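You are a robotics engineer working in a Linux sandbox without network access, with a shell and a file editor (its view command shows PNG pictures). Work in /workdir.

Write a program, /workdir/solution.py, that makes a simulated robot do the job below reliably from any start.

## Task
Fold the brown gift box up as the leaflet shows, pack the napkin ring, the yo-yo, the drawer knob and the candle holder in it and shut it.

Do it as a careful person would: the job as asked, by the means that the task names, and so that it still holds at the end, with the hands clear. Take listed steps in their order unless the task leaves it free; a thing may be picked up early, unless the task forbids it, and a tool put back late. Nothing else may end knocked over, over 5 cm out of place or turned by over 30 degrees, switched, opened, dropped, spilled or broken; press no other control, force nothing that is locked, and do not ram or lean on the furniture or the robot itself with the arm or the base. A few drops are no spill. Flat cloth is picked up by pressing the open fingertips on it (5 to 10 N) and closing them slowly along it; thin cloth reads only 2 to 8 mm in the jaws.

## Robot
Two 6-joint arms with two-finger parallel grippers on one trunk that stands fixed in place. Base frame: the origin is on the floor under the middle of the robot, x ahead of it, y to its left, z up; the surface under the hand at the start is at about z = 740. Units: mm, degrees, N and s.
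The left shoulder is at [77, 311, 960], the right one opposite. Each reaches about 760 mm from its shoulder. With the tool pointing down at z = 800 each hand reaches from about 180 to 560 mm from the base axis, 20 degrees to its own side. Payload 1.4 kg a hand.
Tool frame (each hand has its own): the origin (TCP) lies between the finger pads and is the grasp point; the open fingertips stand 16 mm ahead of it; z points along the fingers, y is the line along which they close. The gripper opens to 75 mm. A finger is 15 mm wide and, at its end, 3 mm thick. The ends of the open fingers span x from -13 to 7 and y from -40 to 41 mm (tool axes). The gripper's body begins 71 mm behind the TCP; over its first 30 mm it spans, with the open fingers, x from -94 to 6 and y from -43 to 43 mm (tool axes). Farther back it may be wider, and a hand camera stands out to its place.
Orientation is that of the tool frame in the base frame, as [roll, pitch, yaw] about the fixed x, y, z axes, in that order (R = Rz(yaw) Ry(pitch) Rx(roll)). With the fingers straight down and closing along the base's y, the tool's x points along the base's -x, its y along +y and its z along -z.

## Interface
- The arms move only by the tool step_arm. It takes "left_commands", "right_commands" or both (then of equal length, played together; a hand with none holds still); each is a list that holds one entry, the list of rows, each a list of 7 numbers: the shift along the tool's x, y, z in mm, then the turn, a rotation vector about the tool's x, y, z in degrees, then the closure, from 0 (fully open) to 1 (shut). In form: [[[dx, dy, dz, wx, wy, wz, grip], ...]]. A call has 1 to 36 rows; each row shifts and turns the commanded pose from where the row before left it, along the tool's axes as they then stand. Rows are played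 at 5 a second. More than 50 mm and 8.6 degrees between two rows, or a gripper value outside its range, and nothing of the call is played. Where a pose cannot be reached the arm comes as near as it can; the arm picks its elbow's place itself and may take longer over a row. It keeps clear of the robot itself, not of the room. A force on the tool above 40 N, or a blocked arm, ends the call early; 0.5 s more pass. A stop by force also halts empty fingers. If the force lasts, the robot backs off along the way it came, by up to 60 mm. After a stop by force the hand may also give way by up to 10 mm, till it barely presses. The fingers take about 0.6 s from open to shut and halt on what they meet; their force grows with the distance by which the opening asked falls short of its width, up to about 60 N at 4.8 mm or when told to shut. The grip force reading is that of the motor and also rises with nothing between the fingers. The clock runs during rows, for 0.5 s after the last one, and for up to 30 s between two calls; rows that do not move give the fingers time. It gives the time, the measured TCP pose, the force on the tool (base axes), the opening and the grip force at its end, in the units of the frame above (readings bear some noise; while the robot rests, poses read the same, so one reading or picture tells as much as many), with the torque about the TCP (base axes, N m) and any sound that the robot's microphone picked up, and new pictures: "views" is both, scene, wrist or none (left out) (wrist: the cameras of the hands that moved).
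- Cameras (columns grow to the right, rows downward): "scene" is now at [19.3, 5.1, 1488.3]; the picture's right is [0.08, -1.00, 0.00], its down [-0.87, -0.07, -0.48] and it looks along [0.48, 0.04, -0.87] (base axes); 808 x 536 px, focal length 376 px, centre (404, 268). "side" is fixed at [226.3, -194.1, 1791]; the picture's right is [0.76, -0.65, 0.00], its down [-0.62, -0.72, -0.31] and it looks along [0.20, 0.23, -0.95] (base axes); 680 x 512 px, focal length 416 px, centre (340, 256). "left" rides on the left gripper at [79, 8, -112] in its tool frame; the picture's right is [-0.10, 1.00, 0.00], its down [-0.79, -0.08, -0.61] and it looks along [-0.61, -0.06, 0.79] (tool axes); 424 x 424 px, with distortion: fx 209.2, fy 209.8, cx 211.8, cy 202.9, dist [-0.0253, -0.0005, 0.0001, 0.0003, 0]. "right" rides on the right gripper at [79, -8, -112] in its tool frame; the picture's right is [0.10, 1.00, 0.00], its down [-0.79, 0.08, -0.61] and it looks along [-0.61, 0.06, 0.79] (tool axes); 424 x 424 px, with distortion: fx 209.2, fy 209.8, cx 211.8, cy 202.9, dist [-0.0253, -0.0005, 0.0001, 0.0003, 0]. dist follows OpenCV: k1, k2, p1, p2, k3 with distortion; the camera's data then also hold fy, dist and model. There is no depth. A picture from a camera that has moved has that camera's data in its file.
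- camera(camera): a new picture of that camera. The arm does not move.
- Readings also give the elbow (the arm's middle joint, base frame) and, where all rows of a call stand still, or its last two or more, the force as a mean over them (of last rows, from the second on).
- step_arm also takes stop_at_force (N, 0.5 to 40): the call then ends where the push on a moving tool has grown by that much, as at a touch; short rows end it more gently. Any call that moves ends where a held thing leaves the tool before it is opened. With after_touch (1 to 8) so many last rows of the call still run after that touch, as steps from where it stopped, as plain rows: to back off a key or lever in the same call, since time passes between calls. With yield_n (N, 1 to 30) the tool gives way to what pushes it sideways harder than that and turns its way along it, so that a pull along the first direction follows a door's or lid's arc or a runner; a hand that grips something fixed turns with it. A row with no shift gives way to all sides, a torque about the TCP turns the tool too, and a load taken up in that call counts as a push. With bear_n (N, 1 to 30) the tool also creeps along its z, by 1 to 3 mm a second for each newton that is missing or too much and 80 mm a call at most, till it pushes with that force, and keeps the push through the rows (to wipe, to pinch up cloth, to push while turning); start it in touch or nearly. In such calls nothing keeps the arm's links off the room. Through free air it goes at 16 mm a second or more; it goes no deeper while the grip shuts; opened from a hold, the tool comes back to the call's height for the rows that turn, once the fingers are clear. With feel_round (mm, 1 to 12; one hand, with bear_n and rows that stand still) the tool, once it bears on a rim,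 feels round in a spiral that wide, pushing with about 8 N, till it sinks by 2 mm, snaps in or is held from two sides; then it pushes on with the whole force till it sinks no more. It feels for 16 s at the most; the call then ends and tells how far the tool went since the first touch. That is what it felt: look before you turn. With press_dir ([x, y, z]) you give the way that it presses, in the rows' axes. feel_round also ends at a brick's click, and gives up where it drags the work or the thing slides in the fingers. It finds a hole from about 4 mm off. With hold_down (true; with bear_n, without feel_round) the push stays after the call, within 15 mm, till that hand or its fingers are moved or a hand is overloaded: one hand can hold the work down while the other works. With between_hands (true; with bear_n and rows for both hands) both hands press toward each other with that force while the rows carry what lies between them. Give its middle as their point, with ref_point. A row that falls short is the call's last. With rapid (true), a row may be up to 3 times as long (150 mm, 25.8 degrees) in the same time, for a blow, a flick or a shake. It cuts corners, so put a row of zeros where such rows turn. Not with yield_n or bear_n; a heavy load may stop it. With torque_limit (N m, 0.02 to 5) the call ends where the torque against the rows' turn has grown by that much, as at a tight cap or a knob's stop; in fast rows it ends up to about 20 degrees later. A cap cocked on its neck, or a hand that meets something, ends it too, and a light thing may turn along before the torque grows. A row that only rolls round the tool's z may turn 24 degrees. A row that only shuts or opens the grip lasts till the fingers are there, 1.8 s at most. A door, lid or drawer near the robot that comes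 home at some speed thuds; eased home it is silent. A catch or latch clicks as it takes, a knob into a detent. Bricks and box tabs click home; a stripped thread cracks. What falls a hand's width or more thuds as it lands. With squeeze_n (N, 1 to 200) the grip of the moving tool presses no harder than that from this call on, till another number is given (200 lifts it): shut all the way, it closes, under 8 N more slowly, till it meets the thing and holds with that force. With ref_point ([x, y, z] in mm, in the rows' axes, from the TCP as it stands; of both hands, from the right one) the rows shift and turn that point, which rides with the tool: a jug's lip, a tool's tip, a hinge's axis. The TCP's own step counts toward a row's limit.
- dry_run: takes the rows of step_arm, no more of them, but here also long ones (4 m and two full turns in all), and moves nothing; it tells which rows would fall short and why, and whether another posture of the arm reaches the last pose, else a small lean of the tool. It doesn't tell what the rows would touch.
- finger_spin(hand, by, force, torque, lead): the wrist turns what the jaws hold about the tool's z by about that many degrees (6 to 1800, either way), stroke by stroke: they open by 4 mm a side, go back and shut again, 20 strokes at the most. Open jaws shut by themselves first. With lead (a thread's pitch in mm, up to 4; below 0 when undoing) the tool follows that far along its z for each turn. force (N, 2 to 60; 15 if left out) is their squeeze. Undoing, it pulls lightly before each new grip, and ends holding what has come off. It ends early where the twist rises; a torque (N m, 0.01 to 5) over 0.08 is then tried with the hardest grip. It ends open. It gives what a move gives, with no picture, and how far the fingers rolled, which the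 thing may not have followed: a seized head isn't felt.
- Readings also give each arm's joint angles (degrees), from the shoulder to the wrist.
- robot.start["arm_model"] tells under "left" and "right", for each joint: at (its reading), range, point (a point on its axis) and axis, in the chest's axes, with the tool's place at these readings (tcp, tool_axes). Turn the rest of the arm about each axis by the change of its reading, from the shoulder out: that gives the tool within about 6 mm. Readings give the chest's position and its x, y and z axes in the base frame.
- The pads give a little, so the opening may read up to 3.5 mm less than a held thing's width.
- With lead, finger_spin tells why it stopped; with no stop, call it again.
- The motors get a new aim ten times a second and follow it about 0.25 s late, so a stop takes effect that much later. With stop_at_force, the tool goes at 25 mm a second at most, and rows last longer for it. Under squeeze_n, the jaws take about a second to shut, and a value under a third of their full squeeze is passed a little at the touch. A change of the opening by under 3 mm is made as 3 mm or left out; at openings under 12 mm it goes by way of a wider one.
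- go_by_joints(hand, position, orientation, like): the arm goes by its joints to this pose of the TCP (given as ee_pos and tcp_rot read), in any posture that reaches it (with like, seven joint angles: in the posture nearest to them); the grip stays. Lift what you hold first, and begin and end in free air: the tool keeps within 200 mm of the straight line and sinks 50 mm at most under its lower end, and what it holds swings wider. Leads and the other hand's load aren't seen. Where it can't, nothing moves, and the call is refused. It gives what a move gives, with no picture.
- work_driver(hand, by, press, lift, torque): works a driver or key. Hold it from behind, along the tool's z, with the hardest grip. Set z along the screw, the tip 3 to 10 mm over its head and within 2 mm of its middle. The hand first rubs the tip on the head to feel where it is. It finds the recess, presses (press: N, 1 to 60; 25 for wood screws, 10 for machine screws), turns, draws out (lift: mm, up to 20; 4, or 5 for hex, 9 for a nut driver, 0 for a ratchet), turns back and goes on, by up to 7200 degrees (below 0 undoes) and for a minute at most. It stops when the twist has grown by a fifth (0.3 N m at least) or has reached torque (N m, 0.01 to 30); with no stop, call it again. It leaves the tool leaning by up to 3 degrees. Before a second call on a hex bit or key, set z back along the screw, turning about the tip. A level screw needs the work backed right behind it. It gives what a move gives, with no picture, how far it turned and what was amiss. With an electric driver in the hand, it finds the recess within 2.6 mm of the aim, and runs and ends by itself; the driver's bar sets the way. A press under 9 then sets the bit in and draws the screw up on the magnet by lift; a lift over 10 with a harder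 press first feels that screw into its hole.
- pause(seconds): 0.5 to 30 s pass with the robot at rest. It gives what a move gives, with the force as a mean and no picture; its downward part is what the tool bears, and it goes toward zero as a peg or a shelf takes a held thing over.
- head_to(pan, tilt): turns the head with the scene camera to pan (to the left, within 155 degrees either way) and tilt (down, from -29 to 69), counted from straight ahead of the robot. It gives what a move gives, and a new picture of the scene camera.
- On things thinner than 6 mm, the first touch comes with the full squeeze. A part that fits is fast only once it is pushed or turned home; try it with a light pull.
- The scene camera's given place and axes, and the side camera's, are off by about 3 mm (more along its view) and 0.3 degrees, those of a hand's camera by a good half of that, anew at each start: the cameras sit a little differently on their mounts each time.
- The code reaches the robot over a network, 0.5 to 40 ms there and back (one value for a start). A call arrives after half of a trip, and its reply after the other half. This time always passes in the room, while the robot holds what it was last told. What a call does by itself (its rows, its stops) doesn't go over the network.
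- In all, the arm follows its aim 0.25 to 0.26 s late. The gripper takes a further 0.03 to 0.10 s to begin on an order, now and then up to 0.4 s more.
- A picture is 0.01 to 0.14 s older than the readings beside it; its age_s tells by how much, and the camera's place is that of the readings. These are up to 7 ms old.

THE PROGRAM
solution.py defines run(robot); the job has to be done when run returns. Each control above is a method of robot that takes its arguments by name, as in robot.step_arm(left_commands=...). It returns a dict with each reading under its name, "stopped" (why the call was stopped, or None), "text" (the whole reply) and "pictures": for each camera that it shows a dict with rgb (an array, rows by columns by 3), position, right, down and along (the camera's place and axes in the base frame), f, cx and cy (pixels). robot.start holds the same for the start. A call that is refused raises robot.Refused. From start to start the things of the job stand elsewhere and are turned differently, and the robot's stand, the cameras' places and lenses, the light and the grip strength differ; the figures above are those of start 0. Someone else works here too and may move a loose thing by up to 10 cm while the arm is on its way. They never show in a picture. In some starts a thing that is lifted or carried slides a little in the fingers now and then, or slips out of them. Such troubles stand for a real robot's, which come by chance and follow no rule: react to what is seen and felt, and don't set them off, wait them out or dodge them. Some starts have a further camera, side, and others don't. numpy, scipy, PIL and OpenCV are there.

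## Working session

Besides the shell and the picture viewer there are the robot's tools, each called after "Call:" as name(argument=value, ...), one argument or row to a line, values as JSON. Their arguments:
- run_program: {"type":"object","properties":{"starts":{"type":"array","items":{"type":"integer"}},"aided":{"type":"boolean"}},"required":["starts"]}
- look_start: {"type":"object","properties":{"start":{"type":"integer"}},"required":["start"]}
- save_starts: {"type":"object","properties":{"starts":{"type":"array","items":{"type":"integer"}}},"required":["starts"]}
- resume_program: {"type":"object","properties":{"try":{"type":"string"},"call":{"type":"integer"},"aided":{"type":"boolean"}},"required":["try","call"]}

Start 0 reads:
clock: 0.0
left_ee_pos: [265.1, 458.3, 998.7]
left_tcp_rot: [179.7, 0.0, -179.5]
left_wrist_force: [0.1, -0.1, -0.4]
left_ft_torque: [0.02, -0.02, -0.02]
left_gripper_width: 74.9
left_finger_force: 0.0
left_joint angles: [-32.4, 4.9, 0.0, 95.2, 79.7, 90.2, -31.9]
left_elbow: [96.0, 322.8, 1223.1]
right_ee_pos: [295.9, -152.6, 990.6]
right_tcp_rot: [179.4, -0.2, -179.7]
right_wrist_force: [-0.8, 0.3, 0.3]
right_ft_torque: [-0.02, 0.01, 0.0]
right_gripper_width: 74.9
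right_finger_force: 0.1
right_joint angles: [27.5, 9.6, 0.0, 91.8, 78.5, 89.3, 27.2]
right_elbow: [117.0, -270.1, 1220.0]
chest position: [0.0, 0.1, 960.0]
chest axes: [[1.0, -0.0002, 0.0], [0.0002, 1.0, 0.0], [0.0, 0.0, 1.0]]
head pan, tilt: [4.5, 61.0]
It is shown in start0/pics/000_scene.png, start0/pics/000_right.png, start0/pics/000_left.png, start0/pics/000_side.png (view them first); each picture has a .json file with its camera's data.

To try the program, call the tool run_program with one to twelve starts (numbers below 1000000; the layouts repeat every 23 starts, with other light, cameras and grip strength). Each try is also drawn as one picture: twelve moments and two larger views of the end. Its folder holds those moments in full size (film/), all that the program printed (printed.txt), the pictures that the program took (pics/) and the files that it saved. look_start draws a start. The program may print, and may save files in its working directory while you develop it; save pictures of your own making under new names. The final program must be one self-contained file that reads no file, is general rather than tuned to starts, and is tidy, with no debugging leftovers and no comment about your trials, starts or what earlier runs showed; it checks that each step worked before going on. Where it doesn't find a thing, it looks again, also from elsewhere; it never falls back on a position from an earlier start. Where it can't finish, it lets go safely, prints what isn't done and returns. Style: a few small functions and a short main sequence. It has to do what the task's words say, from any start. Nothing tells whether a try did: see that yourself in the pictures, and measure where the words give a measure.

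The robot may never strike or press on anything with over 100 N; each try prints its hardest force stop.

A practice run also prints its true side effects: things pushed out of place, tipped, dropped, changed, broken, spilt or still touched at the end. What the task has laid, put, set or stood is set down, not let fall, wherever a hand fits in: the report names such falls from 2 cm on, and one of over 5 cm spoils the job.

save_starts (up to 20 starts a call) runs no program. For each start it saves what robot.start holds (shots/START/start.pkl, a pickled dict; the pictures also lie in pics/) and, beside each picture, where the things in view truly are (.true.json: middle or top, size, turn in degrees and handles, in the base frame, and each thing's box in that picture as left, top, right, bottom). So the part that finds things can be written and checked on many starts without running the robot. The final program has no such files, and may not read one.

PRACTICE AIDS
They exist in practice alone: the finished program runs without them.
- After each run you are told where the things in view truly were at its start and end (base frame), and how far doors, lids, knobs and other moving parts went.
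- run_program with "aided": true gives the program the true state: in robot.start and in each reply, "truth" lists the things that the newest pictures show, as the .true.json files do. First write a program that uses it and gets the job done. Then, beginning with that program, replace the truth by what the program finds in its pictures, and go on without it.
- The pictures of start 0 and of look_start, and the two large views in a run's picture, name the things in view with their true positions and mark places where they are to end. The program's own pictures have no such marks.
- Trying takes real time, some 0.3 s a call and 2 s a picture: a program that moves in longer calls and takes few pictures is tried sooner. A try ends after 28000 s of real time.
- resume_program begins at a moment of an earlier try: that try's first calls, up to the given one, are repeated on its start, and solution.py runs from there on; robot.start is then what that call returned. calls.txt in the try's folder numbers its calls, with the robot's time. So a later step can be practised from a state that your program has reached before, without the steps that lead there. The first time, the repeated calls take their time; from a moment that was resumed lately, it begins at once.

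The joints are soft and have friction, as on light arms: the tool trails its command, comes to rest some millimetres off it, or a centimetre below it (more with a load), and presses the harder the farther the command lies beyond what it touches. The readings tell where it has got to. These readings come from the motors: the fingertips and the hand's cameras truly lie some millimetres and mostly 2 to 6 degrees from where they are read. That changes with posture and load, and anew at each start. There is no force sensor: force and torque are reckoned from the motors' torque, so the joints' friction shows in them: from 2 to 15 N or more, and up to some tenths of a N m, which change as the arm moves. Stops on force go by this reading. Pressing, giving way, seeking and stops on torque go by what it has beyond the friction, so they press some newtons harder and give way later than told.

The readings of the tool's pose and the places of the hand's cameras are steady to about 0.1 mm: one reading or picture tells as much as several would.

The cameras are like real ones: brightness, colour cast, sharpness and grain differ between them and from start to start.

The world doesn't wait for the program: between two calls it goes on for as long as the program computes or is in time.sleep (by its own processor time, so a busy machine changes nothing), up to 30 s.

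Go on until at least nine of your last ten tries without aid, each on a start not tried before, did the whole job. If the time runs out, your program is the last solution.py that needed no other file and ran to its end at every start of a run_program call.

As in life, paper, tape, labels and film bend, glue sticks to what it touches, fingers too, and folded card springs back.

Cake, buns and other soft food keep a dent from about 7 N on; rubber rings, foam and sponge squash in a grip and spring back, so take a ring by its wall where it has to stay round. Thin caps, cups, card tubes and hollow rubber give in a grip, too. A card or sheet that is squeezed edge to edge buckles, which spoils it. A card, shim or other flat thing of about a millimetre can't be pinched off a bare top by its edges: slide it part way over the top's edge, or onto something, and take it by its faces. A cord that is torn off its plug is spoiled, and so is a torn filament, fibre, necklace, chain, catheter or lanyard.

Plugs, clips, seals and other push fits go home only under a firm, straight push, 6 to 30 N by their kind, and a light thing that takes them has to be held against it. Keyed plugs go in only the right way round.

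```bash
cd /workdir; ls -laR . | head -50; nproc; free -g; python3 -V; python3 -c "import cv2, scipy, numpy; print(cv2.__version__, scipy.__version__, numpy.__version__)"; for f in start0/pics/*.json; do echo $f; cat $f; echo; done
```

```text
.:
total 16
drwxr-xr-x  4 agent agent 4096 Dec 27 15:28 .
drwxr-xr-x 22 root  root  4096 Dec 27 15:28 ..
drwxr-xr-x  2 agent agent 4096 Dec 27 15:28 pics
drwxr-xr-x  3 agent agent 4096 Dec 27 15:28 start0

./pics:
total 8
drwxr-xr-x 2 agent agent 4096 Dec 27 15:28 .
drwxr-xr-x 4 agent agent 4096 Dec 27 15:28 ..

./start0:
total 12
drwxr-xr-x 3 agent agent 4096 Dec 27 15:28 .
drwxr-xr-x 4 agent agent 4096 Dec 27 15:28 ..
drwxr-xr-x 2 agent agent 4096 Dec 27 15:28 pics

./start0/pics:
total 1796
drwxr-xr-x 2 agent agent   4096 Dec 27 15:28 .
drwxr-xr-x 3 agent agent   4096 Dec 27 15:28 ..
-rw-r--r-- 1 agent agent    274 Jan  1  1970 000_left.json
-rw-r--r-- 1 agent agent 264296 Jan  1  1970 000_left.png
-rw-r--r-- 1 agent agent    276 Jan  1  1970 000_right.json
-rw-r--r-- 1 agent agent 274639 Jan  1  1970 000_right.png
-rw-r--r-- 1 agent agent    190 Jan  1  1970 000_scene.json
-rw-r--r-- 1 agent agent 677192 Jan  1  1970 000_scene.png
-rw-r--r-- 1 agent agent    197 Jan  1  1970 000_side.json
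-rw-r--r-- 1 agent agent 588977 Jan  1  1970 000_side.png
2
               total        used        free      shared  buff/cache   available
Mem:               3           0           3           0           0           3
Swap:              0           0           0
Python 3.13.15
4.12.0 1.16.1 2.3.5
start0/pics/000_left.json
{"position": [185.6, 464.7, 1110.8], "right": [0.0901, 0.9959, 0.006], "down": [0.7873, -0.0749, 0.6119], "along": [0.6098, -0.0504, -0.7909], "f": 209.2, "cx": 211.8, "cy": 202.9, "fy": 209.8, "dist": [-0.0253, -0.0005, 0.0001, 0.0003, 0], "model": "radial", "age_s": 0.04}
start0/pics/000_right.json
{"position": [216.9, -162.1, 1103.2], "right": [-0.1019, 0.9947, 0.0123], "down": [0.7892, 0.0733, 0.6097], "along": [0.6056, 0.0718, -0.7925], "f": 209.2, "cx": 211.8, "cy": 202.9, "fy": 209.8, "dist": [-0.0253, -0.0005, 0.0001, 0.0003, 0], "model": "radial", "age_s": 0.019}
start0/pics/000_scene.json
{"position": [19.3, 5.1, 1488.3], "right": [0.0777, -0.997, 0.0], "down": [-0.8722, -0.068, -0.4844], "along": [0.483, 0.0376, -0.8748], "f": 375.8, "cx": 404.0, "cy": 268.0, "age_s": 0.018}
start0/pics/000_side.json
{"position": [226.3, -194.1, 1791.0], "right": [0.7615, -0.6481, 0.0], "down": [-0.6167, -0.7246, -0.3075], "along": [0.1993, 0.2342, -0.9515], "f": 415.6, "cx": 340.0, "cy": 256.0, "age_s": 0.031}
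```

View /workdir/start0/pics/000_scene.png

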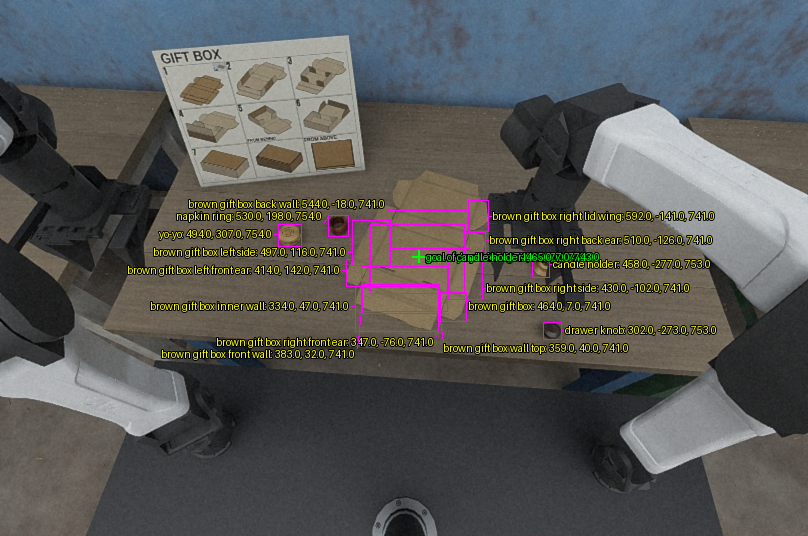

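View /workdir/start0/pics/000_right.png

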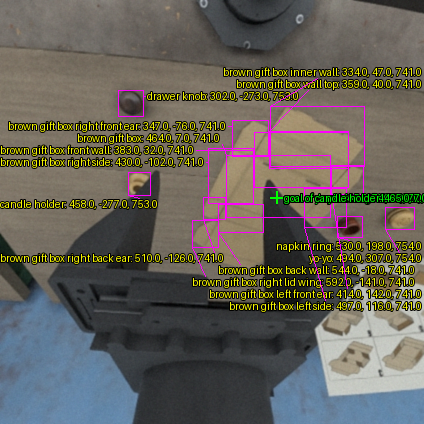

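View /workdir/start0/pics/000_left.png

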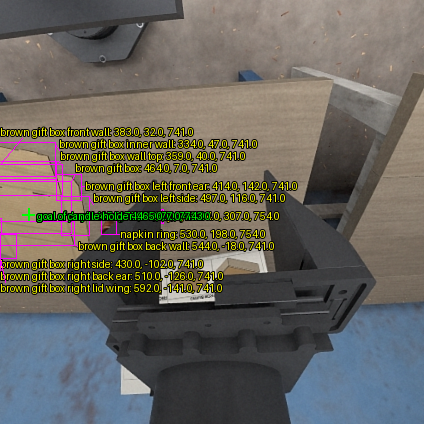

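View /workdir/start0/pics/000_side.png

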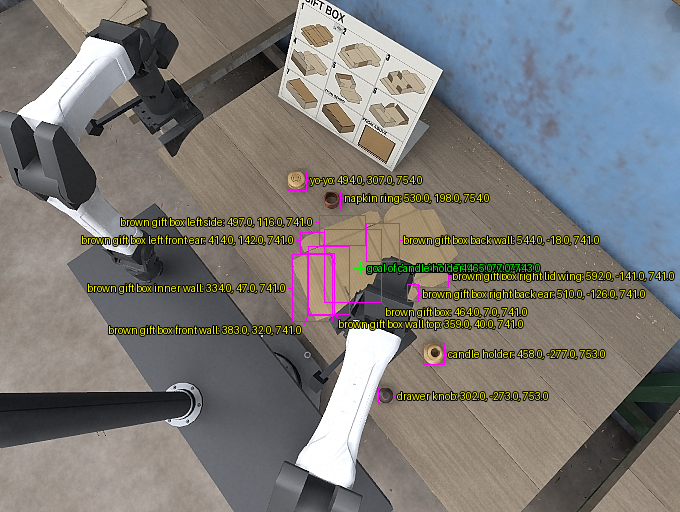

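Call:
save_starts(
  starts=[0,1,2,3,4,5,6,7,8,9,10,11],
)

```text
shots/0: start.pkl, pics/000_scene.true.json, pics/000_right.true.json, pics/000_left.true.json, pics/000_side.true.json
shots/1: start.pkl, pics/000_scene.true.json, pics/000_right.true.json, pics/000_left.true.json, pics/000_side.true.json
shots/2: start.pkl, pics/000_scene.true.json, pics/000_right.true.json, pics/000_left.true.json, pics/000_side.true.json
shots/3: start.pkl, pics/000_scene.true.json, pics/000_right.true.json, pics/000_left.true.json, pics/000_side.true.json
shots/4: start.pkl, pics/000_scene.true.json, pics/000_right.true.json, pics/000_left.true.json, pics/000_side.true.json
shots/5: start.pkl, pics/000_scene.true.json, pics/000_right.true.json, pics/000_left.true.json, pics/000_side.true.json
shots/6: start.pkl, pics/000_scene.true.json, pics/000_right.true.json, pics/000_left.true.json, pics/000_side.true.json
shots/7: start.pkl, pics/000_scene.true.json, pics/000_right.true.json, pics/000_left.true.json, pics/000_side.true.json
shots/8: start.pkl, pics/000_scene.true.json, pics/000_right.true.json, pics/000_left.true.json, pics/000_side.true.json
shots/9: start.pkl, pics/000_scene.true.json, pics/000_right.true.json, pics/000_left.true.json, pics/000_side.true.json
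shots/10: start.pkl, pics/000_scene.true.json, pics/000_right.true.json, pics/000_left.true.json, pics/000_side.true.json
shots/11: start.pkl, pics/000_scene.true.json, pics/000_right.true.json, pics/000_left.true.json, pics/000_side.true.json
```

```bash
cd /workdir; ls -R shots/0 shots/1; cat shots/0/pics/000_scene.true.json; python3 -c "
import pickle
d=pickle.load(open('shots/0/start.pkl','rb'))
for k,v in d.items():
    if k!='pictures': print(k, v)
print({k:{a:(b.shape if hasattr(b,'shape') else b) for a,b in v.items()} for k,v in d['pictures'].items()})
"
```

```text
shots/0:
pics
start.pkl

shots/0/pics:
000_left.json
000_left.png
000_left.true.json
000_right.json
000_right.png
000_right.true.json
000_scene.json
000_scene.png
000_scene.true.json
000_side.json
000_side.png
000_side.true.json

shots/1:
pics
start.pkl

shots/1/pics:
000_left.json
000_left.png
000_left.true.json
000_right.json
000_right.png
000_right.true.json
000_scene.json
000_scene.png
000_scene.true.json
000_side.json
000_side.png
000_side.true.json
{"time_s": 0.0, "things": [{"name": "brown gift box", "centre": [464.0, 7.0, 741.0], "size": [183.0, 123.0, 3.0], "yaw": -107.0, "tilt": 0, "foot_top_z": [740.0, 743.0], "box": [370, 224, 464, 293]}, {"name": "napkin ring", "centre": [530.0, 198.0, 754.0], "size": [44.0, 44.0, 28.0], "yaw": 26.0, "tilt": 0, "foot_top_z": [740.0, 768.0], "box": [328, 215, 348, 236]}, {"name": "brown gift box inside", "top": [465.0, 7.0, 743.0], "size": [156.0, 86.0], "yaw": -107.0}, {"name": "yo-yo", "centre": [494.0, 307.0, 754.0], "size": [51.0, 51.0, 28.0], "yaw": -94.0, "tilt": 0, "foot_top_z": [740.0, 768.0], "box": [278, 224, 301, 246]}, {"name": "drawer knob", "centre": [302.0, -273.0, 753.0], "size": [35.0, 35.0, 27.0], "yaw": 10.0, "tilt": 0, "foot_top_z": [740.0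, 767.0], "box": [543, 322, 561, 339]}, {"name": "candle holder", "centre": [458.0, -277.0, 753.0], "size": [52.0, 52.0, 26.0], "yaw": 16.0, "tilt": 0, "foot_top_z": [740.0, 766.0], "box": [532, 257, 549, 277]}, {"name": "brown gift box right front ear", "centre": [347.0, -76.0, 741.0], "handles": [[327.0, -66.0, 741.0]], "moves": "turns", "axis": [0.29, 0.96, 0.0], "pivot": [374.0, -85.0, 741.0], "now": -0.0, "shut_open": [90.0, 0.0], "box": [440, 292, 466, 321]}, {"name": "brown gift box right side", "centre": [430.0, -102.0, 741.0], "moves": "turns", "axis": [-0.96, 0.29, 0.0], "pivot": [437.0, -80.0, 741.0], "now": 0.0, "shut_open": [90.0, 0.0], "box": [448, 249, 482, 299]}, {"name": "brown gift box wall top", "centre": [359.0, 40.0, 741.0], "moves": "turns", "axis": [0.29, 0.96, 0.0], "pivot": [362.0, 38.0, 741.0], "now": -0.0, "shut_open": [90.0, 0.0], "box": [362, 284, 439, 313]}, {"name": "brown gift box inner wall", "centre": [334.0, 47.0, 741.0], "handles": [[321.0, 51.0, 741.0]], "moves": "turns", "axis": [0.29, 0.96, 0.0], "pivot": [355.0, 40.0, 741.0], "now": 0.0, "shut_open": [90.0, 0.0], "box": [355, 286, 438, 331]}, {"name": "brown gift box front wall", "centre": [383.0, 32.0, 741.0], "moves": "turns", "axis": [0.29, 0.96, 0.0], "pivot": [405.0, 25.0, 741.0], "now": -0.0, "shut_open": [90.0, 0.0], "box": [361, 266, 447, 311]}, {"name": "brown gift box right back ear", "centre": [510.0, -126.0, 741.0], "handles": [[530.0, -128.0, 741.0]], "moves": "turns", "axis": [-0.29, -0.96, 0.0], "pivot": [486.0, -120.0, 741.0], "now": 0.0, "shut_open": [90.0, 0.0], "box": [465, 232, 485, 254]}, {"name": "brown gift box back wall", "centre": [544.0, -18.0, 741.0], "moves": "turns", "axis": [-0.29, -0.96, 0.0], "pivot": [523.0, -11.0, 741.0], "now": -0.0, "shut_open":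 [90.0, 0.0], "box": [391, 210, 469, 248]}, {"name": "brown gift box right lid wing", "centre": [592.0, -141.0, 741.0], "handles": [[598.0, -156.0, 741.0]], "moves": "turns", "axis": [-0.96, 0.29, 0.0], "pivot": [594.0, -124.0, 741.0], "now": 0.0, "shut_open": [90.0, 0.0], "box": [468, 200, 488, 231]}, {"name": "brown gift box left front ear", "centre": [414.0, 142.0, 741.0], "handles": [[390.0, 139.0, 741.0]], "moves": "turns", "axis": [0.29, 0.96, 0.0], "pivot": [442.0, 134.0, 741.0], "now": -0.0, "shut_open": [90.0, 0.0], "box": [346, 259, 369, 286]}, {"name": "brown gift box left side", "centre": [497.0, 116.0, 741.0], "moves": "turns", "axis": [0.96, -0.29, 0.0], "pivot": [491.0, 95.0, 741.0], "now": 0.0, "shut_open": [90.0, 0.0], "box": [352, 220, 390, 265]}]}stopped None
text clock: 0.0
left_ee_pos: [265.1, 458.3, 998.7]
left_tcp_rot: [179.7, 0.0, -179.5]
left_wrist_force: [0.1, -0.1, -0.4]
left_ft_torque: [0.02, -0.02, -0.02]
left_gripper_width: 74.9
left_finger_force: 0.0
left_joint angles: [-32.4, 4.9, 0.0, 95.2, 79.7, 90.2, -31.9]
left_elbow: [96.0, 322.8, 1223.1]
right_ee_pos: [295.9, -152.6, 990.6]
right_tcp_rot: [179.4, -0.2, -179.7]
right_wrist_force: [-0.8, 0.3, 0.3]
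right_ft_torque: [-0.02, 0.01, 0.0]
right_gripper_width: 74.9
right_finger_force: 0.1
right_joint angles: [27.5, 9.6, 0.0, 91.8, 78.5, 89.3, 27.2]
right_elbow: [117.0, -270.1, 1220.0]
chest position: [0.0, 0.1, 960.0]
chest axes: [[1.0, -0.0002, 0.0], [0.0002, 1.0, 0.0], [0.0, 0.0, 1.0]]
head pan, tilt: [4.5, 61.0]
clock 0.0
left_ee_pos [265.1, 458.3, 998.7]
left_tcp_rot [179.7, 0.0, -179.5]
left_wrist_force [0.1, -0.1, -0.4]
left_ft_torque [0.02, -0.02, -0.02]
left_gripper_width 74.9
left_finger_force 0.0
left_joint angles [-32.4, 4.9, 0.0, 95.2, 79.7, 90.2, -31.9]
left_elbow [96.0, 322.8, 1223.1]
right_ee_pos [295.9, -152.6, 990.6]
right_tcp_rot [179.4, -0.2, -179.7]
right_wrist_force [-0.8, 0.3, 0.3]
right_ft_torque [-0.02, 0.01, 0.0]
right_gripper_width 74.9
right_finger_force 0.1
right_joint angles [27.5, 9.6, 0.0, 91.8, 78.5, 89.3, 27.2]
right_elbow [117.0, -270.1, 1220.0]
chest position [0.0, 0.1, 960.0]
chest axes [[1.0, -0.0002, 0.0], [0.0002, 1.0, 0.0], [0.0, 0.0, 1.0]]
head pan, tilt [4.5, 61.0]
arm_model {'left': {'at': [-32.41, 4.95, 0.0, 95.15, 79.72, 90.22, -31.9], 'range': [[-148.0, 173.0], [-88.0, 118.0], [0.0, 0.0], [2.0, 175.0], [-88.0, 88.0], [2.0, 178.0], [-118.0, 118.0]], 'point': [[60.0, 300.0, -40.9], [76.9, 310.7, 0.0], [76.9, 310.7, 0.0], [96.1, 322.9, 263.0], [308.6, 457.8, 279.1], [342.2, 479.1, 205.3], [308.8, 458.1, 169.8]], 'axis': [[0.0, 0.0, -1.0], [-0.536, 0.8442, 0.0], [0.0, 0.0, 0.0], [-0.536, 0.8442, 0.0], [-0.536, 0.8442, 0.0], [0.8442, 0.536, 0.0032], [-0.0007, -0.005, 1.0]], 'slides': [False, False, False, False, False, False, False], 'tcp': [264.9, 458.4, 38.8], 'tool_axes': [[-1.0, -0.009, -0.0007], [-0.009, 0.9999, 0.005], [0.0007, 0.005, -1.0]]}, 'right': {'at': [27.48, 9.61, 0.0, 91.79, 78.49, 89.35, 27.15], 'range': [[-148.0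, 173.0], [-88.0, 118.0], [0.0, 0.0], [2.0, 175.0], [-88.0, 88.0], [2.0, 178.0], [-118.0, 118.0]], 'point': [[60.0, -300.0, -40.9], [77.7, -290.7, 0.0], [77.7, -290.7, 0.0], [116.8, -270.4, 260.3], [340.4, -154.1, 270.7], [375.6, -135.9, 196.8], [340.4, -153.7, 161.4]], 'axis': [[0.0, 0.0, 1.0], [-0.4614, 0.8872, 0.0], [0.0, 0.0, 0.0], [-0.4614, 0.8872, 0.0], [-0.4614, 0.8872, 0.0], [-0.8872, -0.4614, -0.0018], [-0.0036, 0.0109, -0.9999]], 'slides': [False, False, False, False, False, False, False], 'tcp': [296.0, -152.5, 30.5], 'tool_axes': [[-1.0, -0.0058, 0.0035], [-0.0057, 0.9999, 0.011], [-0.0036, 0.0109, -0.9999]]}}
{'scene': {'position': (3,), 'right': (3,), 'down': (3,), 'along': (3,), 'f': 375.8, 'cx': 404.0, 'cy': 268.0, 'age_s': 0.018, 'rgb': (536, 808, 3)}, 'right': {'position': (3,), 'right': (3,), 'down': (3,), 'along': (3,), 'f': 209.2, 'cx': 211.8, 'cy': 202.9, 'fy': 209.8, 'dist': (5,), 'model': 'radial', 'age_s': 0.019, 'rgb': (424, 424, 3)}, 'left': {'position': (3,), 'right': (3,), 'down': (3,), 'along': (3,), 'f': 209.2, 'cx': 211.8, 'cy': 202.9, 'fy': 209.8, 'dist': (5,), 'model': 'radial', 'age_s': 0.04, 'rgb': (424, 424, 3)}, 'side': {'position': (3,), 'right': (3,), 'down': (3,), 'along': (3,), 'f': 415.6, 'cx': 340.0, 'cy': 256.0, 'age_s': 0.031, 'rgb': (512, 680, 3)}}
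```

Call:
save_starts(
  starts=[12,13,14,15,16,17,18,19,20,21,22],
)

```text
shots/12: start.pkl, pics/000_scene.true.json, pics/000_right.true.json, pics/000_left.true.json, pics/000_side.true.json
shots/13: start.pkl, pics/000_scene.true.json, pics/000_right.true.json, pics/000_left.true.json, pics/000_side.true.json
shots/14: start.pkl, pics/000_scene.true.json, pics/000_right.true.json, pics/000_left.true.json, pics/000_side.true.json
shots/15: start.pkl, pics/000_scene.true.json, pics/000_right.true.json, pics/000_left.true.json, pics/000_side.true.json
shots/16: start.pkl, pics/000_scene.true.json, pics/000_right.true.json, pics/000_left.true.json, pics/000_side.true.json
shots/17: start.pkl, pics/000_scene.true.json, pics/000_right.true.json, pics/000_left.true.json, pics/000_side.true.json
shots/18: start.pkl, pics/000_scene.true.json, pics/000_right.true.json, pics/000_left.true.json, pics/000_side.true.json
shots/19: start.pkl, pics/000_scene.true.json, pics/000_right.true.json, pics/000_left.true.json, pics/000_side.true.json
shots/20: start.pkl, pics/000_scene.true.json, pics/000_right.true.json, pics/000_left.true.json, pics/000_side.true.json
shots/21: start.pkl, pics/000_scene.true.json, pics/000_right.true.json, pics/000_left.true.json, pics/000_side.true.json
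shots/22: start.pkl, pics/000_scene.true.json, pics/000_right.true.json, pics/000_left.true.json, pics/000_side.true.json
```

```bash
cd /workdir; mkdir -p v; python3 -c "
import pickle,cv2,numpy as np
d=pickle.load(open('shots/0/start.pkl','rb'))
im=d['pictures']['scene']['rgb'][...,::-1]
cv2.imwrite('v/a.png',cv2.resize(im[25:195,145:375],None,fx=6,fy=6,interpolation=cv2.INTER_CUBIC))
cv2.imwrite('v/b.png',cv2.resize(im[160:350,270:580],None,fx=4,fy=4,interpolation=cv2.INTER_CUBIC))
ims=[]
for s in range(24):
    d=pickle.load(open(f'shots/{s%23}/start.pkl','rb'))
    im=d['pictures']['scene']['rgb'][...,::-1].copy()
    im=cv2.resize(im,(606,402),interpolation=cv2.INTER_AREA)
    cv2.putText(im,str(s)+' '+','.join(d['pictures']),(5,20),0,0.6,(0,0,255),2)
    ims.append(im)
for k in range(2):
    cv2.imwrite(f'v/all{k}.png',np.vstack([np.hstack(ims[k*12+3*i:k*12+3*i+3]) for i in range(4)]))
"
```

```text
(no output)
```

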